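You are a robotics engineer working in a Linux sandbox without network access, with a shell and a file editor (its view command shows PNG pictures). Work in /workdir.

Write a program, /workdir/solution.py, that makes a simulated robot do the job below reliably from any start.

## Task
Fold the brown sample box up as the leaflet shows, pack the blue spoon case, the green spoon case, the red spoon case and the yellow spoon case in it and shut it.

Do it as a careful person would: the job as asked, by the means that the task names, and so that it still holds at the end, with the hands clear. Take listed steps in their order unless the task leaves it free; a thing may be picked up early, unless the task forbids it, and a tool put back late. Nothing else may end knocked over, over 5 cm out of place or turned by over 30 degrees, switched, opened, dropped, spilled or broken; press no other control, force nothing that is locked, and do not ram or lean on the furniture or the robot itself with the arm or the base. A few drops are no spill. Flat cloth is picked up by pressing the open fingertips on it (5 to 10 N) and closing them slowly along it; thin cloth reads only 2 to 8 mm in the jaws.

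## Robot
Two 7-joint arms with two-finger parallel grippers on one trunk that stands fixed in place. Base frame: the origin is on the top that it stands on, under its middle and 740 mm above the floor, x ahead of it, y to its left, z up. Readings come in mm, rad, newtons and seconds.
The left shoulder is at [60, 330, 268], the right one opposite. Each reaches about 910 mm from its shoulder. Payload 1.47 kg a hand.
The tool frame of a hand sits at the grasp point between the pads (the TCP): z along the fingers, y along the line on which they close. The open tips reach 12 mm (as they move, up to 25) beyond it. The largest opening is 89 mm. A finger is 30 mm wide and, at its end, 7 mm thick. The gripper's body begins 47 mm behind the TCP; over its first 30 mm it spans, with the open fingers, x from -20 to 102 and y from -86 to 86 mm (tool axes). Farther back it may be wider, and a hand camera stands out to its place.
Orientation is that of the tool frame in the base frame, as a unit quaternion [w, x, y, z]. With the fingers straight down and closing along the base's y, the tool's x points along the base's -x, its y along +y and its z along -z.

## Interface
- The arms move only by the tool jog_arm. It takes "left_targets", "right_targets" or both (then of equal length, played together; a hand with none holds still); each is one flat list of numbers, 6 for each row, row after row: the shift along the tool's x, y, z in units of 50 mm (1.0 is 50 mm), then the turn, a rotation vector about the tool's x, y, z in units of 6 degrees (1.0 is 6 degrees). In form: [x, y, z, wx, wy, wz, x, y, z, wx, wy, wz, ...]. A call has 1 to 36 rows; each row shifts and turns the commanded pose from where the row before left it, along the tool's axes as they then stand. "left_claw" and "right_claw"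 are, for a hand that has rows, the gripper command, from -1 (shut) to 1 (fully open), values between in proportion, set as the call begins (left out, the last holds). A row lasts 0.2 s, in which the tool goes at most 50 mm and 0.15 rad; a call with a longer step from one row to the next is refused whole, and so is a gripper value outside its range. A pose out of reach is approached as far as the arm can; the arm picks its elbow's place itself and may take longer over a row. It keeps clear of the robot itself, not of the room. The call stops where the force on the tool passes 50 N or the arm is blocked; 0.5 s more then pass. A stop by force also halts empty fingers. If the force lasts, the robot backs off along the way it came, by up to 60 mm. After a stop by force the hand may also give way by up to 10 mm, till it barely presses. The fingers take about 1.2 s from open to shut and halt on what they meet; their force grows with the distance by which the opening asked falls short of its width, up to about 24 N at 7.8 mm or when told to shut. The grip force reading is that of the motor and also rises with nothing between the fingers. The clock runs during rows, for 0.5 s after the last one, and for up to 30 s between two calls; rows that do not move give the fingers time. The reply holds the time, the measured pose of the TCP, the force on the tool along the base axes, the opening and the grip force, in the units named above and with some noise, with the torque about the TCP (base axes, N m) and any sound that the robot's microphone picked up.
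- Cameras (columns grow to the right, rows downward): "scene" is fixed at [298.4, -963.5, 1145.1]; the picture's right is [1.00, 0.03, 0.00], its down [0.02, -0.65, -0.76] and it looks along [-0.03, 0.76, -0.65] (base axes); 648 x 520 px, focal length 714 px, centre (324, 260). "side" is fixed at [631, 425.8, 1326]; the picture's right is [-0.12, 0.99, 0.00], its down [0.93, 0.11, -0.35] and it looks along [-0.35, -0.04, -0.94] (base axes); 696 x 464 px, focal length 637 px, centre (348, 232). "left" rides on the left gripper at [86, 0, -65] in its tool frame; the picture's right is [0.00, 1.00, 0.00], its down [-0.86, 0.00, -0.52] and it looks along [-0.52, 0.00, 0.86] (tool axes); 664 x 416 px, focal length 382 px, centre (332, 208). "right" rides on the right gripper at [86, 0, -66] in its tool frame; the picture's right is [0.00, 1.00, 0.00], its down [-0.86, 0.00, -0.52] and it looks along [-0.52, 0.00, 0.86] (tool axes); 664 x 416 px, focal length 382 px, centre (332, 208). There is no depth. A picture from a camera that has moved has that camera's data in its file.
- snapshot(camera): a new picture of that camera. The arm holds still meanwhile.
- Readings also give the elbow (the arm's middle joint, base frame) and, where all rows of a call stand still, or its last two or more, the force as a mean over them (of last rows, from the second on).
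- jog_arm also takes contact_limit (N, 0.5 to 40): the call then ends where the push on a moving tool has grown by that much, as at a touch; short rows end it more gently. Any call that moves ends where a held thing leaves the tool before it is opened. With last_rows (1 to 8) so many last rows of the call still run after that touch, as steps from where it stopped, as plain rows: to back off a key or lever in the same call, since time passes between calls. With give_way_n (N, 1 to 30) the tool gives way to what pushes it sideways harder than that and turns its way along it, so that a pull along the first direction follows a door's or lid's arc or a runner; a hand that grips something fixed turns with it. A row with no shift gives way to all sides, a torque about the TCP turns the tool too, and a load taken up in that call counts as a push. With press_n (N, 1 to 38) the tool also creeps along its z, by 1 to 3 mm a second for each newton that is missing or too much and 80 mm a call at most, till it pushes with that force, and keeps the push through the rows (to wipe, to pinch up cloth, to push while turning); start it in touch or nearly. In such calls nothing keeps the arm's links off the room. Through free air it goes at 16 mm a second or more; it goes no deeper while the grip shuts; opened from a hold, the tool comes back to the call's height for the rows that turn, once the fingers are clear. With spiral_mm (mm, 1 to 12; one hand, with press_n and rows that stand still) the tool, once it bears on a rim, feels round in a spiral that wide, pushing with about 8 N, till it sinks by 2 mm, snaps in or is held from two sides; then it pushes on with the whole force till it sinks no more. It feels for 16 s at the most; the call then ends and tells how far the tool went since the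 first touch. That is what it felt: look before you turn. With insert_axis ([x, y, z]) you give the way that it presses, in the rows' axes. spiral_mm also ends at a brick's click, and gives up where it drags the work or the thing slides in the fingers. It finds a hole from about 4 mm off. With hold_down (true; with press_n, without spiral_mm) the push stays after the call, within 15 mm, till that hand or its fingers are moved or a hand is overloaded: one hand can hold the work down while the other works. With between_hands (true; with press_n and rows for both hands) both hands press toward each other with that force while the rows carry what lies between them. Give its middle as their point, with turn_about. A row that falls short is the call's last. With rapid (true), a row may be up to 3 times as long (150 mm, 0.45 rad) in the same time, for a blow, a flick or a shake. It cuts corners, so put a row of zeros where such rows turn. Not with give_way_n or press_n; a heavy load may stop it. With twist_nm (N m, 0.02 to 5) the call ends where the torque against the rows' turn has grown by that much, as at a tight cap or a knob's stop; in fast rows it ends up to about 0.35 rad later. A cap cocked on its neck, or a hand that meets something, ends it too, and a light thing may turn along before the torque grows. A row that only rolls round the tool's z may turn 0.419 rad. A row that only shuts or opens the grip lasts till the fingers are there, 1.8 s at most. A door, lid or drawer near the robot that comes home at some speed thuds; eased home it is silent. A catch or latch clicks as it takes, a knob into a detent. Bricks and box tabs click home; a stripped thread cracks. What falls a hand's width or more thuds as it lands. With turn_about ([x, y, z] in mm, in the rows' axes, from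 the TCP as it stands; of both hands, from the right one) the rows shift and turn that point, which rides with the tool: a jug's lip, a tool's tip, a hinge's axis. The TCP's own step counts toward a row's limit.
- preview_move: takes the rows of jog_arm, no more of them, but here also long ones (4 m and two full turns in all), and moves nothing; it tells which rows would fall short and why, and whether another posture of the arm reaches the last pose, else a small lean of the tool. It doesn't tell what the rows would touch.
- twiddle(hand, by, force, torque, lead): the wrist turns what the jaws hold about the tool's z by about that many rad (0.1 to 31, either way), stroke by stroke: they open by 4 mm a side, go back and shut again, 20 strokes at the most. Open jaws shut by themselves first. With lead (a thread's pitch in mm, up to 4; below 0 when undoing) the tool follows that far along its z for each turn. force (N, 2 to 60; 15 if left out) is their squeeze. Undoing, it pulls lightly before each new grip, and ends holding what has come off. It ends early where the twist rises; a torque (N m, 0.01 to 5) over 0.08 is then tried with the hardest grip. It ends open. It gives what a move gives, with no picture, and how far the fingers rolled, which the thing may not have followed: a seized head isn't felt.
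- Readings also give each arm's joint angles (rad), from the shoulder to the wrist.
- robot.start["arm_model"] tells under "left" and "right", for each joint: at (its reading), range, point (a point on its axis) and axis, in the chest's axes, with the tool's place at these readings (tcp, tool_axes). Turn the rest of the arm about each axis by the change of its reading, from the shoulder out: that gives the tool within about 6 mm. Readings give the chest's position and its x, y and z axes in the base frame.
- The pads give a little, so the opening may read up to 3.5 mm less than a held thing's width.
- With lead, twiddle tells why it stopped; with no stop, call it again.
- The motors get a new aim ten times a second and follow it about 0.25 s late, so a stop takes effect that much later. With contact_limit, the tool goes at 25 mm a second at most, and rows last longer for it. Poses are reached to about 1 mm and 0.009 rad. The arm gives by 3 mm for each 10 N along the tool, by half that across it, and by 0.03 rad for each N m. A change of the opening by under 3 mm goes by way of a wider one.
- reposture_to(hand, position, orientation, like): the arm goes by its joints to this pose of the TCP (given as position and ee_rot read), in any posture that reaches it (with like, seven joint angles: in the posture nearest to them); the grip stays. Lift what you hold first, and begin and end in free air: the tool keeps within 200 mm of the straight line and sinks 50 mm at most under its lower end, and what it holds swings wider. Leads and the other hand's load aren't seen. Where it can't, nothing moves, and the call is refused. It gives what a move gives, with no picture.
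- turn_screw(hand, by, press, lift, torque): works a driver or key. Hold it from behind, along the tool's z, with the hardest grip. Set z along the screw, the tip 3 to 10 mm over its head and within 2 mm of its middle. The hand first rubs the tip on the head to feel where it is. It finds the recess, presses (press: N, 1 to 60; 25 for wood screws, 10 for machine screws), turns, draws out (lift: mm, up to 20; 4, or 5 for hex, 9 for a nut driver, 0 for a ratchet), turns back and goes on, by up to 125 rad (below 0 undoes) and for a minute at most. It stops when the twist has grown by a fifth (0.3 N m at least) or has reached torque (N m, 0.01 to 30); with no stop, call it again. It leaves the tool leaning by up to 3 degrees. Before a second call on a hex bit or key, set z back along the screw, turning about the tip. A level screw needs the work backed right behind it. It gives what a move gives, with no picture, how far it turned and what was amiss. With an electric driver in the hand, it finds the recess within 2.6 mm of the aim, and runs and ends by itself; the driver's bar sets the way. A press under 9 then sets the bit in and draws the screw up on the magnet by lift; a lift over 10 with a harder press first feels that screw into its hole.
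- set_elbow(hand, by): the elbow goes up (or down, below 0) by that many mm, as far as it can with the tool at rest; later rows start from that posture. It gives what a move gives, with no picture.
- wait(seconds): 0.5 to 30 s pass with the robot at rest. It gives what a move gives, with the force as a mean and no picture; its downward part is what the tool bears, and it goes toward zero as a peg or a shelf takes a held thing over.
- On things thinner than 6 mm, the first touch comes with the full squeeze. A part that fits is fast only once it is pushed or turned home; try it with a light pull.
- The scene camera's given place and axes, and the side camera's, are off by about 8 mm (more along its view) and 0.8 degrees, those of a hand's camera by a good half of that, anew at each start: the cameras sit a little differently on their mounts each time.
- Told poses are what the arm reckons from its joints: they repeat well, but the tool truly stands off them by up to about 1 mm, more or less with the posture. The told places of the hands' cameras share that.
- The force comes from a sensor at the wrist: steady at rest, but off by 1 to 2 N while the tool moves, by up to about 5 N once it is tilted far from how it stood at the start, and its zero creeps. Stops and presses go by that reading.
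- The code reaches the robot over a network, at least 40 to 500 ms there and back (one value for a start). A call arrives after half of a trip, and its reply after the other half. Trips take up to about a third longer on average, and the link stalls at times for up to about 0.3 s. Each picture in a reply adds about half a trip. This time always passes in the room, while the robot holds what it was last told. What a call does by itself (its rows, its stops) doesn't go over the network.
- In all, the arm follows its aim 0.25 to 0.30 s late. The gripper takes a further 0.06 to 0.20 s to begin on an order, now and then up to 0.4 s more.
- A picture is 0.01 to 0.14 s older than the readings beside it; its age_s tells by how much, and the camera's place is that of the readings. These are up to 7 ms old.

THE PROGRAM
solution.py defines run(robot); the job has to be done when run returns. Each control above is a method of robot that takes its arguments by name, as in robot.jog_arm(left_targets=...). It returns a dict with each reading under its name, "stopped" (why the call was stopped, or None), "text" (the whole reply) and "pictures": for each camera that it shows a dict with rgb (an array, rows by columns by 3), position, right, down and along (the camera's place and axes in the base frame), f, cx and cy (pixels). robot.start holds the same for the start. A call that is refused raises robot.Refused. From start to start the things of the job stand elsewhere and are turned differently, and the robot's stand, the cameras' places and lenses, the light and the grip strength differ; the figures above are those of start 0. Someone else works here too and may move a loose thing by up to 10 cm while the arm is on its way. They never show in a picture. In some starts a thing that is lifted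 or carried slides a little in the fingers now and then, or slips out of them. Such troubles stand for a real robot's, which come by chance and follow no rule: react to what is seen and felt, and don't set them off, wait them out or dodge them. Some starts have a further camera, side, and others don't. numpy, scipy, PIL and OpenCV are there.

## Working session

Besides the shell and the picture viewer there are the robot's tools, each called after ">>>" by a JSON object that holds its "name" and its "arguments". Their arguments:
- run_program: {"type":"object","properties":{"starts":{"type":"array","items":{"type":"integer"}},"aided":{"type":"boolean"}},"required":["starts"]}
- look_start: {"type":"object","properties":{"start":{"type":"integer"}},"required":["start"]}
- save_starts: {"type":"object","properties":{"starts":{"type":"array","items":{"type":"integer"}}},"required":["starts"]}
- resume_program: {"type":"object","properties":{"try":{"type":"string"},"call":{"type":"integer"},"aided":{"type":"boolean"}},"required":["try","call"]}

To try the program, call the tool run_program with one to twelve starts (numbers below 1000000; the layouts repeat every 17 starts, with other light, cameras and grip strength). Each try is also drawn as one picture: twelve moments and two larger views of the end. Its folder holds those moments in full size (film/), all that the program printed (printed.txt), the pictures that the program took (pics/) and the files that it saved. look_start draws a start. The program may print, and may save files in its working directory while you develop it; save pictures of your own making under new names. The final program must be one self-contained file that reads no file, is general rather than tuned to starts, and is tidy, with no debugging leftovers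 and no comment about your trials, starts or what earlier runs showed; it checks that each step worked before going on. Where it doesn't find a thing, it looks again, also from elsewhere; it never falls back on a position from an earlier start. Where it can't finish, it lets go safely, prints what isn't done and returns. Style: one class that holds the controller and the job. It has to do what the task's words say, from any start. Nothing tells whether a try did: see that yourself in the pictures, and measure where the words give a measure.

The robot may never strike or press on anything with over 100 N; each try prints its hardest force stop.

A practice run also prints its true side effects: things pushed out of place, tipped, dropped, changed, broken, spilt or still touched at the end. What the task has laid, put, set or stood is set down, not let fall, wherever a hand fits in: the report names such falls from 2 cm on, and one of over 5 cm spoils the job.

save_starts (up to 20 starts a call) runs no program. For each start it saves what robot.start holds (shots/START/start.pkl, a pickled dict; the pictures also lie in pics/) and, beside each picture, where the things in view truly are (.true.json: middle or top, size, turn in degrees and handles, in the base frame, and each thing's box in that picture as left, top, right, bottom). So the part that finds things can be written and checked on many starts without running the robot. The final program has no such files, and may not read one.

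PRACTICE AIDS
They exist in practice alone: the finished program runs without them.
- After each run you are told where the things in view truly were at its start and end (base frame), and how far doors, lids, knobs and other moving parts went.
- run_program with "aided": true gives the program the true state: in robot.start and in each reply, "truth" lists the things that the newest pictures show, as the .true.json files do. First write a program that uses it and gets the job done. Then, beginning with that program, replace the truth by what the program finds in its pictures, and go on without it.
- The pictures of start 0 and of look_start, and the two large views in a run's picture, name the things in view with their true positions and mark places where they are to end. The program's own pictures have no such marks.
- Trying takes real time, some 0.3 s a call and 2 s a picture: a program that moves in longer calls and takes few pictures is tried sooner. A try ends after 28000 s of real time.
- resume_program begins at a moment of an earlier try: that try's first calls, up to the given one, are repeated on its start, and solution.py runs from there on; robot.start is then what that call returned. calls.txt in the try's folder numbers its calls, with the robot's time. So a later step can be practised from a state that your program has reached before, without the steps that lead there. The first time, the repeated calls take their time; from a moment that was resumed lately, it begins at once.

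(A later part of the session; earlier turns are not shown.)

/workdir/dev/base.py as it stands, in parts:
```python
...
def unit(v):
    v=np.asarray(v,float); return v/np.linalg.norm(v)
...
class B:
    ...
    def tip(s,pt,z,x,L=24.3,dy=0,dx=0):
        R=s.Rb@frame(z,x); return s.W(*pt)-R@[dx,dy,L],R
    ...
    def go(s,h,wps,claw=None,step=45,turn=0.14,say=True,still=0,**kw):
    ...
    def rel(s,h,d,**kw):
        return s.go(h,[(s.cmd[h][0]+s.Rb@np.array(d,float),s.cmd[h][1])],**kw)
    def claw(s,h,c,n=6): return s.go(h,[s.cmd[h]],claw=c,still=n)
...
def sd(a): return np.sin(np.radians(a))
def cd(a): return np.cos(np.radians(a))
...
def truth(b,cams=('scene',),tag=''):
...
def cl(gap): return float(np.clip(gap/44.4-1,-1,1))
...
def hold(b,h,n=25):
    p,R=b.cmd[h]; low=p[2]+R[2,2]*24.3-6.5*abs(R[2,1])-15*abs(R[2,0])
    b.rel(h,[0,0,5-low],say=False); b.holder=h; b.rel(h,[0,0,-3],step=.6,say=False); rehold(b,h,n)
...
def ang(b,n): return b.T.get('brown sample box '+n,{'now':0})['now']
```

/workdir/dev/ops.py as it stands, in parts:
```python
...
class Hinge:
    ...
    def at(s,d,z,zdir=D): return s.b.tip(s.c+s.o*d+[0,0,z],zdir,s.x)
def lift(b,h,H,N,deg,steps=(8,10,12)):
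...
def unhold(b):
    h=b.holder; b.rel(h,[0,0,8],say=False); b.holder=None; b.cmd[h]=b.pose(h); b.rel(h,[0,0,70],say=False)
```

```bash
cd /workdir; ls; ls dev runs; wc -l dev/*.py; cat dev/base.py
```

```text
dev
montage.py
pics
runs
shots
solution.py
start0
v
dev:
base.py
e1.py
e10.py
e11.py
e12.py
e13.py
e2.py
e3.py
e4.py
e5.py
e6.py
e7.py
e8.py
e9.py
model.py
ops.py
ortho.py
t1.py

runs:
002_start9
003_start10
004_start10
005_start10
006_start10
007_start10
008_start10
009_start10
010_start10
011_start10
012_start10
013_start10
014_start10
015_start10
016_start10
017_start10
018_start10
019_start10
020_start10
021_start10
022_start10
023_start10
024_start10
025_start10
026_start10
027_start10
  130 dev/base.py
   13 dev/e1.py
   23 dev/e10.py
   25 dev/e11.py
   27 dev/e12.py
   23 dev/e13.py
   26 dev/e2.py
   20 dev/e3.py
   25 dev/e4.py
   39 dev/e5.py
   41 dev/e6.py
   46 dev/e7.py
   32 dev/e8.py
   51 dev/e9.py
    0 dev/model.py
   48 dev/ops.py
   26 dev/ortho.py
   30 dev/t1.py
  625 total
import numpy as np, cv2, time
from scipy.spatial.transform import Rotation as Rot, Slerp
from PIL import Image
np.set_printoptions(precision=1, suppress=True, linewidth=200)

def unit(v):
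    v=np.asarray(v,float); return v/np.linalg.norm(v)
def quat_R(q): return Rot.from_quat([q[1],q[2],q[3],q[0]]).as_matrix()
def R_quat(R):
    q=Rot.from_matrix(R).as_quat(); return [float(q[3]),float(q[0]),float(q[1]),float(q[2])]
def rot(axis,deg): return Rot.from_rotvec(unit(axis)*np.radians(deg)).as_matrix()
def frame(z,x):
    z=unit(z); x=np.asarray(x,float); x=unit(x-z*(x@z)); return np.column_stack([x,np.cross(z,x),z])
DOWN=np.array([[-1.,0,0],[0,1,0],[0,0,-1]])
class B:
    def __init__(s,robot):
        s.r=robot; s.last=robot.start; s.model=robot.start.get('arm_model') or MODEL; s.cmd={h:s.pose(h) for h in ('left','right')}
    def pose(s,h): return np.array(s.last[h+'_position'],float), quat_R(s.last[h+'_ee_rot'])
    def F(s,h): return np.array(s.last[h+'_ft_force'])
    def W(s,u,v,z): return s.O+s.Rb@[u,v,0]+[0,0,z]
    def tip(s,pt,z,x,L=24.3,dy=0,dx=0):
        R=s.Rb@frame(z,x); return s.W(*pt)-R@[dx,dy,L],R
    def rows(s,h,wps,step=45,turn=0.14):
        p,R=s.cmd[h]; out=[]
        for q,Q in wps:
            q=np.asarray(q,float); Q=R if Q is None else Q
            rv=Rot.from_matrix(R.T@Q).as_rotvec()
            n=max(1,int(np.ceil(max(np.linalg.norm(q-p)/step,np.linalg.norm(rv)/turn))))
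            d=(q-p)/n; dR=Rot.from_rotvec(rv/n).as_matrix()
            for i in range(n):
                out.append(list(R.T@d/50)+list(np.degrees(rv/n)/6)); R=R@dR
            p=q;R=Q
        return out,(p,R)
    def go(s,h,wps,claw=None,step=45,turn=0.14,say=True,still=0,**kw):
        rows,end=s.rows(h,wps,step,turn); rows+=[[0]*6]*still
        while rows:
            a={h+'_targets':[float(x) for r in rows[:36] for x in r]}; rows=rows[36:]
            if claw is not None: a[h+'_claw']=claw
            o='left' if h=='right' else 'right'
            if getattr(s,'holder',None)==o: a[o+'_targets']=[0.]*len(a[h+'_targets'])
            s.last=s.r.jog_arm(**a,**kw)
            if s.last['stopped']: break
        s.cmd[h]=end
        o='left' if h=='right' else 'right'
        if getattr(s,'holder',None)!=o: s.cmd[o]=s.pose(o)
        if s.last['stopped'] or 'press_n' in kw or 'give_way_n' in kw: s.cmd[h]=s.pose(h)
        err=s.pose(h)[0]-end[0]
        if say or s.last['stopped']:
            print(h[0],s.Rb.T@(s.pose(h)[0]-s.O),'err',s.Rb.T@err,'F',s.Rb.T@s.F(h),'gap',s.last[h+'_finger_gap'],'H%.0f'%s.F(o)[2],(s.last['stopped'] or '')[:14])
        return s.last
    def rel(s,h,d,**kw):
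        return s.go(h,[(s.cmd[h][0]+s.Rb@np.array(d,float),s.cmd[h][1])],**kw)
    def claw(s,h,c,n=6): return s.go(h,[s.cmd[h]],claw=c,still=n)
    def snap(s,c,name=None):
        o=s.r.snapshot(camera=c); p=o['pictures'][c]
        if name: Image.fromarray(p['rgb']).save(name+'.png')
        return o
def sd(a): return np.sin(np.radians(a))
def cd(a): return np.cos(np.radians(a))
SH={'left front ear':'LFE','right front ear':'RFE','left back ear':'LBE','right back ear':'RBE','left side':'LS','right side':'RS','front wall':'FW','wall top':'WT','inner wall':'IW','back wall':'BW','lid':'LID','lid flap':'FL','left lid wing':'LW','right lid wing':'RW'}
def truth(b,cams=('scene',),tag=''):
    T={}
    for c in cams:
        o=b.r.snapshot(camera=c)
        for t in o['truth']: T[t['name']]=t
    bx=T.get('brown sample box')
    s=' '.join(f"{SH[n[17:]]}={t['now']:.0f}" for n,t in T.items() if 'now' in t and n[17:] in SH and abs(t['now'])>0.5)
    if bx:
        a=np.radians(bx['yaw']-90); b.O=np.array([bx['centre'][0],bx['centre'][1],0.]); b.Rb=rot([0,0,1],bx['yaw']-90)
        print('  T',tag,bx['centre'],bx['yaw'],'tilt',bx['tilt'],s)
    b.T=T
    return T
def tipz(gap): return -30.7+np.sqrt(55.**2-(gap/2-9.6)**2)+0.85
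def cl(gap): return float(np.clip(gap/44.4-1,-1,1))
def skew(a): return np.array([[0,-a[2],a[1]],[a[2],0,-a[0]],[-a[1],a[0],0]])
def rotvec(R):
    v=np.array([R[2,1]-R[1,2],R[0,2]-R[2,0],R[1,0]-R[0,1]])/2; s=np.linalg.norm(v); c=(np.trace(R)-1)/2
    if s<1e-6: return v if c>0 else Rot.from_matrix(R).as_rotvec()
    return v*np.arctan2(s,c)/s
class Arm:
    def __init__(s,m,chest):
        s.at=np.array(m['at']); s.lo,s.hi=np.array(m['range']).T
        s.pt=np.array(m['point'])+chest; s.ax=np.array([unit(a) for a in m['axis']])
        s.tcp=np.array(m['tcp'])+chest; s.R=Rot.from_matrix(np.array(m['tool_axes']).T).as_matrix()
        s.K=[skew(a) for a in s.ax]; s.K2=[k@k for k in s.K]; s.sg=s.ax[0,2]
    def fk(s,q):
        R=np.eye(3); t=np.zeros(3); P=np.empty((7,3)); A=np.empty((7,3))
        for i,d in enumerate(q-s.at):
            P[i]=R@s.pt[i]+t; A[i]=R@s.ax[i]
            R=R@(np.eye(3)+np.sin(d)*s.K[i]+(1-np.cos(d))*s.K2[i]); t=P[i]-R@s.pt[i]
        return R@s.tcp+t,R@s.R,P,A
    def ik(s,p,R,q,iters=60):
        q=np.array(q,float)
        for _ in range(iters):
            c,C,P,A=s.fk(q); e=np.r_[(p-c)/300,rotvec(R@C.T)]
            if np.abs(e).max()<1e-3: return q
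            J=np.vstack([np.cross(A,c-P).T/300,A.T]); Ji=J.T@np.linalg.inv(J@J.T+1e-3*np.eye(6))
            d=Ji@e; d*=min(1,.4/np.abs(d).max()); q=q+d
            q[6]=(q[6]+np.pi)%(2*np.pi)-np.pi
            q[:6]=np.clip(q[:6],s.lo[:6]+.02,s.hi[:6]-.02)
        return None
    def solve(s,p,R):
        w=p-R[:,2]*200-s.pt[0]
        return s.ik(p,R,[s.sg*np.arctan2(w[1],w[0]),0,0,2.2,0,1.0,0])
def transit(b,h,p,R,high=170,**kw):
    if not hasattr(b,'arm'): b.arm={k:Arm(b.model[k],np.array([0,0,268.])) for k in ('left','right')}
    A=b.arm[h]; p0,R0=b.cmd[h]; q0=np.array(b.last[h+'_joint angles'])
    a=np.r_[p0[:2],max(p0[2],high)]; e=np.r_[p[:2],max(p[2],high)]
    qa=A.ik(a,R0,q0); qe=A.solve(e,R)

    n=int(np.abs(qe-qa).max()/.1)+1
    wps=[(a,R0)]
    for t in np.arange(1,n)/n:
        c,C,_,_=A.fk(qa+t*(qe-qa)); c[2]=max(c[2],min(a[2],e[2])); wps.append((c,C))
    b.go(h,wps+[(e,R),(p,R)],**kw)

MODEL={'left': {'at': [-1.50465, -0.26459, -0.0391, 1.98601, -0.0103, 1.41895, 1.60169], 'range': [[-3.05433, 3.05433], [-2.02458, 2.05949], [-3.05433, 3.05433], [-0.05236, 3.15905], [-3.05433, 3.05433], [-1.65806, 3.10669], [-3.05433, 3.05433]], 'point': [[60.0, 330.0, 0.0], [60.0, 330.0, 0.0], [54.9, 253.5, 282.8], [56.2, 304.2, 296.6], [65.9, 654.3, 321.8], [65.9, 654.3, 321.8], [68.2, 730.4, 224.8]], 'axis': [[0.0, 0.0, -1.0], [-0.9978, 0.066, 0.0], [0.0173, 0.261, -0.9652], [-0.9995, 0.0283, -0.0102], [-0.0295, -0.9882, 0.1501], [-0.9996, 0.0298, -0.0001], [-0.0001, -0.0012, 1.0]], 'slides': [False, False, False, False, False, False, False], 'tcp': [68.2, 730.6, 75.0], 'tool_axes': [[-1.0, -0.0011, -0.0001], [-0.0011, 1.0, 0.0012], [0.0001, 0.0012, -1.0]]}, 'right': {'at': [0.76899, 0.11606, 0.1199, 1.73486, -0.01396, 1.29067, -2.2499], 'range': [[-3.05433, 3.05433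], [-2.02458, 2.05949], [-3.05433, 3.05433], [-0.05236, 3.15905], [-3.05433, 3.05433], [-1.65806, 3.10669], [-3.05433, 3.05433]], 'point': [[60.0, -330.0, 0.0], [60.0, -330.0, 0.0], [84.4, -306.4, 291.1], [117.2, -265.9, 285.0], [338.2, 6.3, 265.1], [338.2, 6.3, 265.1], [386.0, 65.5, 168.2]], 'axis': [[0.0, 0.0, 1.0], [-0.6954, 0.7187, 0.0], [0.0832, 0.0805, 0.9933], [-0.7758, 0.6309, 0.0139], [0.6035, 0.7482, -0.2756], [-0.7783, 0.6279, 0.0004], [0.0003, 0.001, -1.0]], 'slides': [False, False, False, False, False, False, False], 'tcp': [386.0, 65.7, 18.4], 'tool_axes': [[-1.0, -0.0001, -0.0003], [-0.0001, 1.0, 0.001], [0.0003, 0.001, -1.0]]}}

def axis(b,h,d): return [float(x) for x in b.cmd[h][1].T@b.Rb@unit(d)]
def hold(b,h,n=25):
    p,R=b.cmd[h]; low=p[2]+R[2,2]*24.3-6.5*abs(R[2,1])-15*abs(R[2,0])
    b.rel(h,[0,0,5-low],say=False); b.holder=h; b.rel(h,[0,0,-3],step=.6,say=False); rehold(b,h,n)
def rehold(b,h,n=22):
    log=[]
    for i in range(10):
        f=b.F(h)[2]; log.append(f)
        if f>n-3: break
        b.rel(h,[0,0,-(1.5 if f<5 else 1 if f<11 else .5)],step=.5,say=False)
    print('hold',np.array(log),b.Rb.T@b.F(h))
def ang(b,n): return b.T.get('brown sample box '+n,{'now':0})['now']
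```

```bash
cd /workdir; cat dev/ops.py; echo ------; cat dev/e11.py; echo ------; cat dev/e12.py; echo -----; cat dev/e13.py
```

```text
D=[0,0,-1]
class Hinge:
    def __init__(s,b,c,out,L,x): s.b=b; s.c=np.array([c[0],c[1],0.]); s.o=np.array([out[0],out[1],0.]); s.L=L; s.x=x
    def at(s,d,z,zdir=D): return s.b.tip(s.c+s.o*d+[0,0,z],zdir,s.x)
def lift(b,h,H,N,deg,steps=(8,10,12)):
    n=-H.o; L=H.L
    b.go(h,[H.at(L+12,30),H.at(L+12,3)],say=False)
    b.go(h,[H.at(L+12,-.6)],step=.8,say=False)
    for i in range(3):
        if b.F(h)[2]>1: break
        b.rel(h,[0,0,-.6],say=False)
    def push(): return -b.F(h)@b.Rb@n
    log=[b.F(h)[2]]
    b.rel(h,n*6.5,step=1,say=False)
    for i in range(7):
        log+=[push()]
        if push()>N-1.5: break
        b.rel(h,n*min(3,(N-push())/3),step=.5,say=False)
    print('pre',np.array(log),b.Rb.T@(b.pose(h)[0]-b.O),b.F(h)[2])
    a=0; log=[]
    def axial(a): return push()*cd(a)+b.F(h)[2]*sd(a)
    for da in steps:
        p,R=b.cmd[h]; c=b.Rb@(n*cd(a)-[0,0,sd(a)])*np.clip((N-axial(a))/4,-1.5,1.5)
        wps=[(p+c*(t-a)/da+b.Rb@(n*L*(cd(a)-cd(t))+[0,0,L*(sd(t)-sd(a))]),R) for t in np.linspace(a,a+da,6)[1:]]
        b.go(h,wps,say=False); a+=da; log+=[axial(a),push()*sd(a)-b.F(h)[2]*cd(a)]
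        if axial(a)<1.5 or a>=deg: break
    print('lift',np.array(log))
    truth(b,(h,),'held')
    b.go(h,[(b.cmd[h][0]+b.Rb@(H.o*10+[0,0,10]),None),H.at(L+14,45)],say=False); truth(b,(h,))
def over(b,h,H,a0,a1=171,r=33):
    L=H.L; m=L*sd(a0)
    P=[H.at(L+14,1),H.at(L*cd(a0)+6.5-2,1)]
    P+=[H.at(L*cd(a)+6.5-2,1+L*sd(a)-m) for a in np.linspace(a0,50,8)[1:]]
    P+=[H.at(L*cd(a)+8,min(r,1+L*sd(50)-m)) for a in (60,70,80)]
    P+=[H.at(r*cd(a)+1.5*sd(a)+6.5*(1 if a<150 else (180-a)/30),1.5+r*sd(a)-1.5*cd(a)) for a in np.linspace(90,a1,10)]
    b.go(h,P,step=6,still=1); truth(b,(h,),'held')
    b.rel(h,[0,0,65],step=15,say=False); truth(b,(h,),'free')
def ear(b,h,su,sv,x,a1=160,r=36):
    P=[]
    for a in np.linspace(-45,a1,18):
        c=np.array([r*cd(a),r*sd(a)]); nrm=np.array([sd(a),-cd(a)])
        c=c+nrm*(1.5+15*abs(nrm[0])+12*abs(nrm[1]))
        P.append((su*(63.5+c[0]),sv*(91.5-c[1])))
    b.go(h,[b.tip((*P[0],70),D,x),b.tip((*P[0],16),D,x)],say=False)
    b.go(h,[b.tip((*p,16),D,x) for p in P],still=1); truth(b,(h,),'held')
    b.go(h,[b.tip((*p,16),D,x) for p in P[-2:-10:-2]]+[b.tip((*P[-8],70),D,x)],say=False); truth(b,(h,),'free')
def unhold(b):
    h=b.holder; b.rel(h,[0,0,8],say=False); b.holder=None; b.cmd[h]=b.pose(h); b.rel(h,[0,0,70],say=False)
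------
def run(robot):
    b=B(robot); truth(b)
    X=[1,0,0]
    H=Hinge(b,(20,-91.5),(0,-1),47,X)
    transit(b,'right',*H.at(61,50),claw=-1,say=False,high=150)
    transit(b,'left',*b.tip((20,65,10),[0,-sd(15),-cd(15)],[-1,0,0]),claw=-1,say=False)
    hold(b,'left',28)
    for N in (14,12,16):
        lift(b,'right',H,N,40)
        if ang(b,'left side')>7: break
    else: return
    over(b,'right',H,ang(b,'left side'))
    unhold(b)
    H=Hinge(b,(35,91.5),(0,1),47,X)
    transit(b,'left',*H.at(61,70),say=False,high=100)
    b.go('right',[b.tip((35,-50,70),[0,sd(15),-cd(15)],X),b.tip((35,-50,10),[0,sd(15),-cd(15)],X)],say=False)
    hold(b,'right',28)
    for N in (14,12,16):
        lift(b,'left',H,N,40)
        if ang(b,'right side')>7: break
    else: return
    over(b,'left',H,ang(b,'right side'))
    truth(b,('scene','left','right'))
    ear(b,'left',1,1,X)
    truth(b,('scene','left','right'))
------
def run(robot):
    b=B(robot); truth(b,('scene','left','right'))
    X=[1,0,0]; Y=[0,1,0]
    b.holder='right'; rehold(b,'right')
    ear(b,'left',-1,1,X,165)
    unhold(b)
    b.go('right',[b.tip((0,-120,75),D,X)],say=False)
    b.go('left',[b.tip((10,50,75),[0,-sd(15),-cd(15)],X),b.tip((10,50,12),[0,-sd(15),-cd(15)],X)],say=False)
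    hold(b,'left',16)
    ear(b,'right',1,-1,X,165)
    ear(b,'right',-1,-1,X,165)
    unhold(b)
    b.go('left',[b.tip((100,100,90),D,X)],say=False)
    Z=unit([.15,.2,-1])
    b.go('right',[b.tip((-25,-20,75),Z,X),b.tip((-25,-20,12),Z,X)],say=False)
    hold(b,'right',22)
    truth(b,('scene','left','right'))
    b.rel('right',[-50,0,0],step=5); truth(b,('scene','left','right'),'drag')
    unhold(b)
    b.go('right',[b.tip((-25,-20,75),Z,X),b.tip((-25,-20,12),Z,X)],say=False)
    hold(b,'right',25)
    H=Hinge(b,(66.5,0),(1,0),99,Y)
    transit(b,'left',*H.at(120,70),say=False,high=100)
    for N in (11,8,14):
        lift(b,'left',H,N,40,steps=(5,6,7,8))
        if ang(b,'front wall')+ang(b,'wall top')>5: break
    truth(b,('scene','left','right'))
-----
def run(robot):
    b=B(robot); truth(b,('scene','left','right'))
    X=[1,0,0]; Y=[0,1,0]; h='left'
    b.holder='right'; unhold(b)
    Z=unit([.25,0,-1])
    b.go('right',[b.tip((-30,-48,75),Z,[0,-1,0]),b.tip((-30,-48,14),Z,[0,-1,0])],say=False)
    hold(b,'right',22)
    H=Hinge(b,(113.5,15),(1,0),52,Y)
    b.go(h,[H.at(70,40)],say=False)
    lift(b,h,H,12,50,steps=(10,12,13,15))
    if ang(b,'wall top')<7: return
    F=Hinge(b,(0,15),(1,0),99,Y)
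    P=[F.at(182,1),F.at(170,1)]+[F.at(66.5+95*cd(a)+6.5+a/8,1+95*sd(a)-13) for a in np.linspace(8,52,9)]
    b.go(h,P,step=6); truth(b,(h,),'held')
    F.c[1]=45; b.go(h,[F.at(120,50),F.at(110,30)],step=6); truth(b,(h,),'held')
    b.go(h,[F.at(95,36),F.at(75,38)],step=6); truth(b,(h,),'held')
    b.go(h,[F.at(74,78)],step=6); truth(b,(h,),'held')
    b.go(h,[F.at(63.5+33*cd(a)+6.5,48.5+33*sd(a)) for a in (115,130,145,160)],step=6); truth(b,(h,'scene'),'held')
    b.go(h,[F.at(50,56)],claw=cl(40),step=3,still=2); truth(b,(h,),'open')
    b.go(h,[F.at(50,24)],step=3); truth(b,(h,'scene'),'down')
    b.rel('right',[0,0,8],say=False); b.holder=None; b.go('right',[b.tip((-40,-55,80),Z,[0,-1,0])],say=False)
    b.go(h,[F.at(63.5,20)],claw=-1,step=4,still=4); print(b.last['text'][-300:]); truth(b,(h,'scene'),'pinch')
    b.claw(h,cl(30)); b.rel(h,[0,0,60]); truth(b,(h,'scene','right'),'free')
```

View /workdir/start0/pics/000_scene.png

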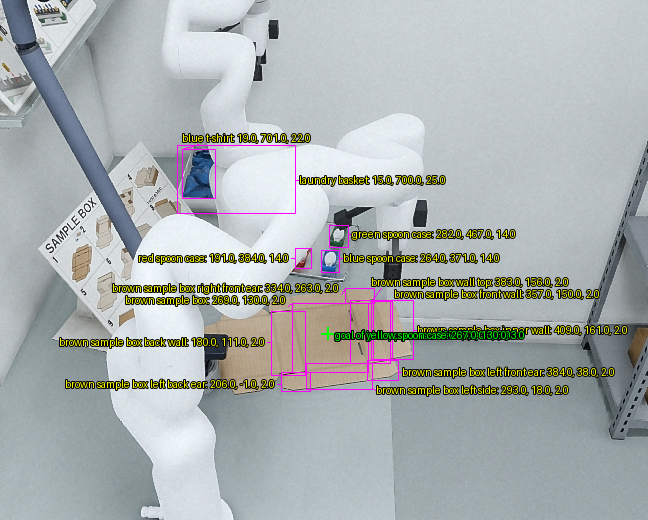

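```bash
cd /workdir; cat > dev/e14.py <<'EOF'
def run(robot):
    b=B(robot); truth(b,('scene','left','right'))
    X=[1,0,0]; Y=[0,1,0]; h='left'
    b.holder='right'; unhold(b)
    Z=unit([.25,.1,-1])
    b.go('right',[b.tip((-10,-52,75),Z,[0,-1,0]),b.tip((-10,-52,14),Z,[0,-1,0])],say=False)
    hold(b,'right',22)
    H=Hinge(b,(113.5,15),(1,0),52,Y)
    b.go(h,[H.at(70,40)],say=False)
    lift(b,h,H,12,50,steps=(10,12,13,15))
    if ang(b,'wall top')<7: return
    F=Hinge(b,(0,30),(1,0),99,Y)
    b.go(h,[F.at(149,40)],claw=cl(60),still=4,say=False)
    b.go(h,[F.at(149,1.5)],step=10)
    b.go(h,[F.at(135,2),F.at(116,8)],step=5); truth(b,(h,),'in')
    b.go(h,[F.at(116,14)],claw=-1,still=4); truth(b,(h,),'pinch')
    for A in ((10,20,30),(40,50,60),(70,80,90)):
        b.go(h,[F.at(68+48*cd(a),14+47*sd(a)) for a in A],step=5); truth(b,(h,),'arc')
    truth(b,('scene','right'))
    b.go(h,[F.at(72,70)],claw=cl(40),still=3)
    b.go(h,[F.at(85,110)]); truth(b,(h,'scene'),'free')
    o=20+7
    b.go(h,[F.at(140+o,110),F.at(140+o,58)],say=False)
    b.go(h,[F.at(100+o,68),F.at(70+o,78)],step=6); truth(b,(h,),'held')
    b.go(h,[F.at(63.5+33*cd(a)+o,48.5+33*sd(a)) for a in (100,115,130,145,160)],step=6); truth(b,(h,'scene'),'held')
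    b.go(h,[F.at(58,50)],step=3); truth(b,(h,),'flat')
    b.go(h,[F.at(56,37)],step=3); truth(b,(h,),'down')
    b.go(h,[F.at(56,24)],step=3); truth(b,(h,'scene'),'down')
    b.rel('right',[0,0,8],say=False); b.holder=None; b.go('right',[b.tip((-30,-55,80),Z,[0,-1,0])],say=False)
    b.go(h,[F.at(63.5,20)],claw=-1,step=4,still=4); print(b.last['text'][-300:]); truth(b,(h,'scene'),'pinch')
    b.claw(h,cl(30)); b.rel(h,[0,0,60]); truth(b,(h,'scene','right'),'free')
EOF
cat dev/base.py dev/ops.py dev/e14.py > solution.py
```

```text
(no output)
```

>>> {"name": "resume_program", "arguments": {"try": "024_start10", "call": 139, "aided": true}}

```text
start 10: the program ran to its end; ended at 264 s after 33 calls; force stops 0; side effects: none; picture: runs/028_start10/film.png
truly, at the start (base frame, mm): brown sample box middle [240.0, 2.0, 2.0], turned 112.0 degrees; blue spoon case middle [291.0, 291.0, 14.0], turned 94.0 degrees; brown sample box inside top [239.0, 2.0, 3.0], turned 112.0 degrees; green spoon case middle [289.0, 389.0, 14.0], turned 89.0 degrees; red spoon case middle [217.0, 289.0, 14.0], turned 87.0 degrees; yellow spoon case middle [215.0, 387.0, 14.0], turned 93.0 degrees; blue t-shirt middle [19.0, 601.0, 22.0], its own corners (two of the hem, then the upper outer ends) [[-140.0, 710.0, 40.0], [130.0, 701.0, 34.0], [176.0, 578.0, 20.0], [-119.0, 555.0, 36.0]], the middle of its top edge [54.0, 476.0, 44.0], 23% lying open; laundry basket middle [15.0, 600.0, 25.0], turned 90.0 degrees; brown sample box inner wall middle [374.0, 55.0, 2.0], turned to -0.0 degrees (shut 90.0, open 0.0); brown sample box wall top middle [349.0, 46.0, 2.0], turned to -0.0 degrees (shut 90.0, open 0.0); brown sample box left front ear middle [369.0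, -70.0, 2.0], turned to -0.0 degrees (shut 90.0, open 0.0); brown sample box front wall middle [324.0, 36.0, 2.0], turned to -0.0 degrees (shut 90.0, open 0.0); brown sample box left side middle [283.0, -105.0, 2.0], turned to 0.0 degrees (shut 90.0, open 0.0); brown sample box right front ear middle [284.0, 143.0, 2.0], turned to -0.0 degrees (shut 90.0, open 0.0); steel tray middle [253.0, 339.0, 6.0], turned 91.0 degrees; brown sample box right side middle [198.0, 109.0, 2.0], turned to 0.0 degrees (shut 90.0, open 0.0)
truly, at the end (base frame, mm): brown sample box middle [188.0, -21.0, 2.0], turned 112.0 degrees; blue spoon case middle [291.0, 291.0, 14.0], turned 94.0 degrees; brown sample box inside top [187.0, -22.0, 3.0], turned 112.0 degrees; green spoon case middle [289.0, 389.0, 14.0], turned 89.0 degrees; red spoon case middle [217.0, 289.0, 14.0], turned 87.0 degrees; yellow spoon case middle [215.0, 387.0, 14.0], turned 93.0 degrees; brown sample box left front ear middle [276.0, -58.0, 30.0], turned to 80.9 degrees (shut 90.0, open 0.0); brown sample box left side middle [224.0, -110.0, 25.0], turned to 80.2 degrees (shut 90.0, open 0.0); brown sample box front wall middle [272.0, 13.0, 2.0], turned to -0.0 degrees (shut 90.0, open 0.0); brown sample box inner wall middle [322.0, 33.0, 2.0], turned to 0.0 degrees (shut 90.0, open 0.0); brown sample box wall top middle [297.0, 23.0, 2.0], turned to -0.0 degrees (shut 90.0, open 0.0); brown sample box left back ear middle [152.0, -111.0, 29.0], turned to 80.7 degrees (shut 90.0, open 0.0); brown sample box right front ear middle [227.0, 69.0, 31.0], turned to 78.5 degrees (shut 90.0, open 0.0); brown sample box back wall middle [105.0, -55.0, 2.0], turned to -0.0 degrees (shut 90.0, open 0.0); brown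 sample box right side middle [152.0, 69.0, 25.0], turned to 77.0 degrees (shut 90.0, open 0.0); brown sample box lid middle [26.0, -86.0, 2.0], turned to 0.0 degrees (shut 90.0, open 0.0)
truly, parts that move: brown sample box inner wall turns from 90 (shut) to 0 (open) degrees: -0 at the start, -0 to -0 on the way, 0 at the end; brown sample box wall top turns from 90 (shut) to 0 (open) degrees: -0 at the start, -0 to -0 on the way, -0 at the end; brown sample box left front ear turns from 90 (shut) to 0 (open) degrees: -0 at the start, -0 to 80.9 on the way, 80.9 at the end; brown sample box front wall turns from 90 (shut) to 0 (open) degrees: -0 at the start, -0 to 0.2 on the way, -0 at the end; brown sample box left side turns from 90 (shut) to 0 (open) degrees: 0 at the start, 0 to 80.2 on the way, 80.2 at the end; brown sample box right front ear turns from 90 (shut) to 0 (open) degrees: -0 at the start, -0 to 78.5 on the way, 78.5 at the end; brown sample box right side turns from 90 (shut) to 0 (open) degrees: 0 at the start, 0 to 77 on the way, 77 at the end; brown sample box left back ear turns from 90 (shut) to 0 (open) degrees: 80.3 at the start, 80.3 to 82.1 on the way, 80.7 at the end
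  T  [202.0, -18.0, 1.0] 111.0 tilt 0 LBE=80 LS=76 LFE=81 RBE=81 RFE=78 RS=77
r [  8.  -40.2  32. ] err [23.9 14.1 13.6] F [ 0.1 -0.1  0.3] gap 0.0 H0 stopped in row
r [ 12.9 -37.   33.9] err [4.9 3.3 3.4] F [-0.  -0.6  0.2] gap 0.0 H0 stopped in row
hold [ 2.4  4.2  8.2 13.4 14.5 14.4  1.8  0.6  0.2  0.3] [-0.  -0.6  0.2]
pre [6.5 2.4 3.3 3.3 3.4 3.6 3.4 3.6] [151.5  13.5  26.8] 7.4
lift [ 0.4 -0.4]
  T held [188.0, -21.0, 2.0] 112.0 tilt 0 LFE=81 LS=80 LBE=81 RFE=78 RS=77 RBE=81
  T  [188.0, -21.0, 2.0] 112.0 tilt 0 LFE=81 LS=80 LBE=81 RFE=78 RS=77 RBE=81
```

View /workdir/runs/028_start10/film.png

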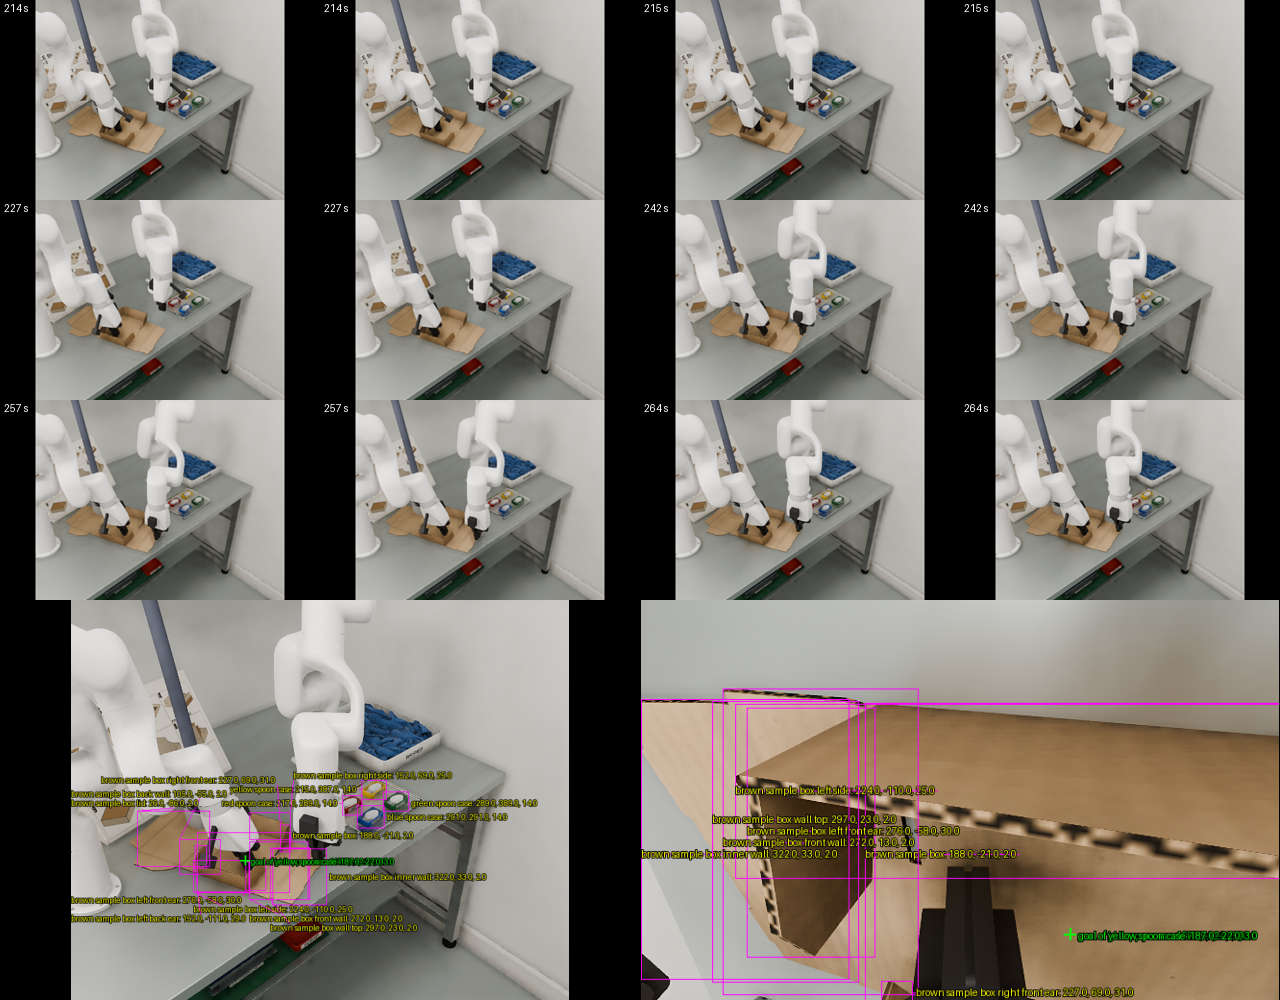

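```bash
cd /workdir; tail -n 36 runs/028_start10/calls.txt | cut -c1-220
```

```text
137 213.3 s jog_arm
138 214.2 s jog_arm
139 215.2 s jog_arm
140 215.3 s snapshot
141 215.6 s snapshot
142 215.8 s snapshot
143 216.8 s jog_arm
144 217.9 s jog_arm
145 221.8 s jog_arm
146 223.0 s jog_arm
147 224.7 s jog_arm
148 226.0 s jog_arm
149 227.3 s jog_arm
150 228.4 s jog_arm
151 229.3 s jog_arm
152 230.2 s jog_arm
153 231.2 s jog_arm
154 232.5 s jog_arm
155 233.8 s jog_arm
156 235.6 s jog_arm
157 238.0 s jog_arm
158 242.1 s jog_arm
159 243.2 s jog_arm
160 244.9 s jog_arm
161 247.0 s jog_arm
162 248.9 s jog_arm
163 250.9 s jog_arm
164 252.8 s jog_arm
165 254.7 s jog_arm
166 256.6 s jog_arm
167 258.5 s jog_arm
168 260.4 s jog_arm
169 262.1 s jog_arm
170 262.3 s snapshot
171 263.5 s jog_arm
172 263.6 s snapshot
```

```bash
cd /workdir; sed -i 's/Z=unit(\[.25,.1,-1\])/Z=unit([.25,0,-1])/; s/(-10,-52,75)/(-25,-48,75)/; s/(-10,-52,14)/(-25,-48,14)/' dev/e14.py; cat dev/base.py dev/ops.py dev/e14.py > solution.py
```

```text
(no output)
```

>>> {"name": "resume_program", "arguments": {"try": "024_start10", "call": 139, "aided": true}}

```text
start 10: the program ran to its end; ended at 293 s after 69 calls; force stops 0; side effects: sample box front is still touched; sample box inner is still touched; picture: runs/029_start10/film.png
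truly, at the start (base frame, mm): brown sample box middle [240.0, 2.0, 2.0], turned 112.0 degrees; blue spoon case middle [291.0, 291.0, 14.0], turned 94.0 degrees; brown sample box inside top [239.0, 2.0, 3.0], turned 112.0 degrees; green spoon case middle [289.0, 389.0, 14.0], turned 89.0 degrees; red spoon case middle [217.0, 289.0, 14.0], turned 87.0 degrees; yellow spoon case middle [215.0, 387.0, 14.0], turned 93.0 degrees; blue t-shirt middle [19.0, 601.0, 22.0], its own corners (two of the hem, then the upper outer ends) [[-140.0, 710.0, 40.0], [130.0, 701.0, 34.0], [176.0, 578.0, 20.0], [-119.0, 555.0, 36.0]], the middle of its top edge [54.0, 476.0, 44.0], 23% lying open; laundry basket middle [15.0, 600.0, 25.0], turned 90.0 degrees; brown sample box inner wall middle [374.0, 55.0, 2.0], turned to -0.0 degrees (shut 90.0, open 0.0); brown sample box wall top middle [349.0, 46.0, 2.0], turned to -0.0 degrees (shut 90.0, open 0.0); brown sample box left front ear middle [369.0, -70.0, 2.0], turned to -0.0 degrees (shut 90.0, open 0.0); brown sample box front wall middle [324.0, 36.0, 2.0], turned to -0.0 degrees (shut 90.0, open 0.0); brown sample box left side middle [283.0, -105.0, 2.0], turned to 0.0 degrees (shut 90.0, open 0.0); brown sample box right front ear middle [284.0, 143.0, 2.0], turned to -0.0 degrees (shut 90.0, open 0.0); steel tray middle [253.0, 339.0, 6.0], turned 91.0 degrees; brown sample box right side middle [198.0, 109.0, 2.0], turned to 0.0 degrees (shut 90.0, open 0.0)
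truly, at the end (base frame, mm): brown sample box middle [216.0, -5.0, 43.0], turned 112.0 degrees; blue spoon case middle [291.0, 291.0, 14.0], turned 94.0 degrees; brown sample box inside top [214.0, -5.0, 44.0], turned 112.0 degrees; green spoon case middle [289.0, 389.0, 14.0], turned 89.0 degrees; red spoon case middle [217.0, 289.0, 14.0], turned 87.0 degrees; yellow spoon case middle [215.0, 387.0, 14.0], turned 93.0 degrees; brown sample box wall top middle [268.0, 16.0, 102.0], turned to 85.3 degrees (shut 90.0, open 0.0); brown sample box inner wall middle [252.0, 10.0, 84.0], turned to 49.1 degrees (shut 90.0, open 0.0); brown sample box front wall middle [274.0, 19.0, 79.0], turned to 86.6 degrees (shut 90.0, open 0.0); brown sample box right front ear middle [246.0, 75.0, 79.0], turned to 89.4 degrees (shut 90.0, open 0.0); brown sample box left back ear middle [175.0, -92.0, 53.0], turned to 80.3 degrees (shut 90.0, open 0.0); brown sample box left side middle [247.0, -91.0, 66.0], turned to 89.3 degrees (shut 90.0, open 0.0); brown sample box right side middle [178.0, 79.0, 66.0], turned to 89.3 degrees (shut 90.0, open 0.0); brown sample box left front ear middle [293.0, -41.0, 78.0], turned to 89.4 degrees (shut 90.0, open 0.0); brown sample box back wall middle [134.0, -38.0, 27.0], turned to 1.7 degrees (shut 90.0, open 0.0); brown sample box right back ear middle [126.0, 30.0, 54.0], turned to 81.2 degrees (shut 90.0, open 0.0)
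truly, parts that move: brown sample box inner wall turns from 90 (shut) to 0 (open) degrees: -0 at the start, -6 to 61.7 on the way, 49.1 at the end; brown sample box wall top turns from 90 (shut) to 0 (open) degrees: -0 at the start, -0 to 98.4 on the way, 85.3 at the end; brown sample box left front ear turns from 90 (shut) to 0 (open) degrees: -0 at the start, -0 to 102.6 on the way, 89.4 at the end; brown sample box front wall turns from 90 (shut) to 0 (open) degrees: -0 at the start, -0 to 90.5 on the way, 86.6 at the end; brown sample box left side turns from 90 (shut) to 0 (open) degrees: 0 at the start, 0 to 90.4 on the way, 89.3 at the end; brown sample box right front ear turns from 90 (shut) to 0 (open) degrees: -0 at the start, -0 to 101.7 on the way, 89.4 at the end; brown sample box right side turns from 90 (shut) to 0 (open) degrees: 0 at the start, 0 to 90.4 on the way, 89.3 at the end; brown sample box left back ear turns from 90 (shut) to 0 (open) degrees: 80.3 at the start, 80.3 to 80.6 on the way, 80.3 at the end
 LS=77 RFE=78 LFE=81 RBE=81 RS=77
l [109.3  30.   60.2] err [-0.3  0.  -1.6] F [-1.5  0.5 -4. ] gap 2.8 H18 
  T arc [203.0, -14.0, 3.0] 112.0 tilt 2 IW=8 WT=49 LBE=81 FW=31 LS=77 RFE=78 BW=2 LFE=81 RBE=81 RS=77
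l [92.1 29.9 78.8] err [ 0.1 -0.1 -0.2] F [ 0.1  0.9 -6.9] gap 2.8 H26 
  T arc [203.0, -14.0, 6.0] 112.0 tilt 4 IW=2 WT=30 LBE=81 LS=77 FW=54 RFE=78 BW=4 LFE=81 RBE=81 RS=77
l [69.2 30.4 85.4] err [1.2 0.4 0.1] F [ 4.3  2.6 -6.4] gap 2.8 H25 
  T arc [202.0, -13.0, 5.0] 112.0 tilt 3 IW=-6 WT=11 LBE=81 LS=76 FW=82 RFE=87 BW=4 LFE=87 RS=76 RBE=81
  T  [202.0, -13.0, 5.0] 112.0 tilt 3 IW=-6 WT=11 LBE=81 LS=76 FW=82 RFE=87 BW=4 LFE=87 RS=76 RBE=81
l [72.7 29.2 94.8] err [ 0.7 -0.8  0.5] F [ 1.1 -0.5  0.7] gap 40.0 H13 
l [ 84.8  29.1 134.4] err [-0.2 -0.9  0.1] F [0.4 0.4 0.2] gap 40.0 H13 
  T free [201.0, -14.0, 2.0] 112.0 tilt 0 LBE=81 LS=76 IW=1 LFE=82 WT=32 RFE=79 FW=40 RBE=81 RS=76
l [ 97.6  29.3 103. ] err [ 0.6 -0.7  0.7] F [ 1.2 -0.2  0.4] gap 39.6 H13 
  T held [201.0, -14.0, 2.0] 112.0 tilt 0 LBE=81 IW=3 LS=76 WT=40 FW=73 RFE=85 LFE=85 RBE=81 RS=76
l [59.3 28.5 86.2] err [-0.2 -1.5  2.1] F [0.2 0.1 5.6] gap 40.0 H12 
  T held [201.0, -14.0, 2.0] 112.0 tilt 0 LBE=81 IW=10 WT=63 LS=81 FW=88 RFE=102 LFE=103 RS=81 RBE=81
l [57.2 28.4 76.2] err [-0.8 -1.6  1.9] F [-0.8  1.3  5.3] gap 40.4 H12 
  T flat [201.0, -14.0, 2.0] 112.0 tilt 0 WT=78 LBE=81 IW=12 LS=87 FW=88 RFE=98 LFE=101 RS=87 RBE=81
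l [54.8 28.3 63.3] err [-1.2 -1.7  2. ] F [-0.2  0.7  5.3] gap 40.4 H12 
  T down [201.0, -14.0, 2.0] 112.0 tilt 0 WT=98 IW=12 LBE=81 FW=90 RFE=92 LS=90 RS=90 LFE=93 RBE=81
l [54.6 27.5 50.5] err [-1.4 -2.5  2.2] F [-1.2 -0.1  6.5] gap 40.8 H12 
  T down [202.0, -14.0, 2.0] 112.0 tilt 0 WT=98 IW=34 FW=90 LBE=81 RFE=90 LS=90 RS=90 LFE=91 RBE=81
l [64.5 29.2 46.2] err [ 1.  -0.8  1.9] F [-1.9  3.6 13.9] gap 20.0 H0 
t angles: [0.909, -0.604, 0.356, 3.014, 0.031, 0.534, 2.391]
right_elbow: [-31.9, -417.9, 537.1]
left joints allow a turn about the tool's z of: [5.934, 0.0]
chest position: [-0.0, 0.1, 268.0]
chest axes: [[1.0, 0.0, 0.0001], [0.0, 1.0, 0.0], [-0.0001, 0.0, 1.0]]
stops so far: 1, the hardest at 52 N
  T pinch [206.0, -11.0, 2.0] 112.0 tilt 0 WT=97 IW=62 FW=89 RFE=90 LBE=80 RS=90 LFE=90 LS=90 RBE=81
l [58.9 27.2 46.8] err [ 0.2 -1.5  2.5] F [-0.6  0.4  2.3] gap 30.0 H0 
l [ 60.3  30.1 102.9] err [ 1.6  1.4 -1.4] F [-0.1  0.2  0.1] gap 30.8 H0 
  T free [216.0, -5.0, 43.0] 112.0 tilt 11 WT=85 IW=49 FW=87 RFE=89 LBE=80 LS=89 RS=89 LFE=89 BW=2 RBE=81
```

```bash
cd /workdir; tail -n 22 runs/029_start10/calls.txt | cut -c1-220; ls runs/029_start10/pics | tail -n 16
```

```text
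187 274.1 s jog_arm
188 274.3 s snapshot
189 277.3 s jog_arm
190 277.5 s snapshot
191 277.8 s snapshot
192 279.3 s jog_arm
193 279.5 s snapshot
194 281.3 s jog_arm
195 281.5 s snapshot
196 283.3 s jog_arm
197 283.4 s snapshot
198 283.7 s snapshot
199 284.6 s jog_arm
200 285.8 s jog_arm
201 287.9 s jog_arm
202 288.0 s snapshot
203 288.3 s snapshot
204 291.5 s jog_arm
205 292.6 s jog_arm
206 292.8 s snapshot
207 293.0 s snapshot
208 293.2 s snapshot
228_left.json
228_left.png
230_left.json
230_left.png
231_scene.json
231_scene.png
235_left.json
235_left.png
236_scene.json
236_scene.png
239_left.json
239_left.png
240_scene.json
240_scene.png
241_right.json
241_right.png
```

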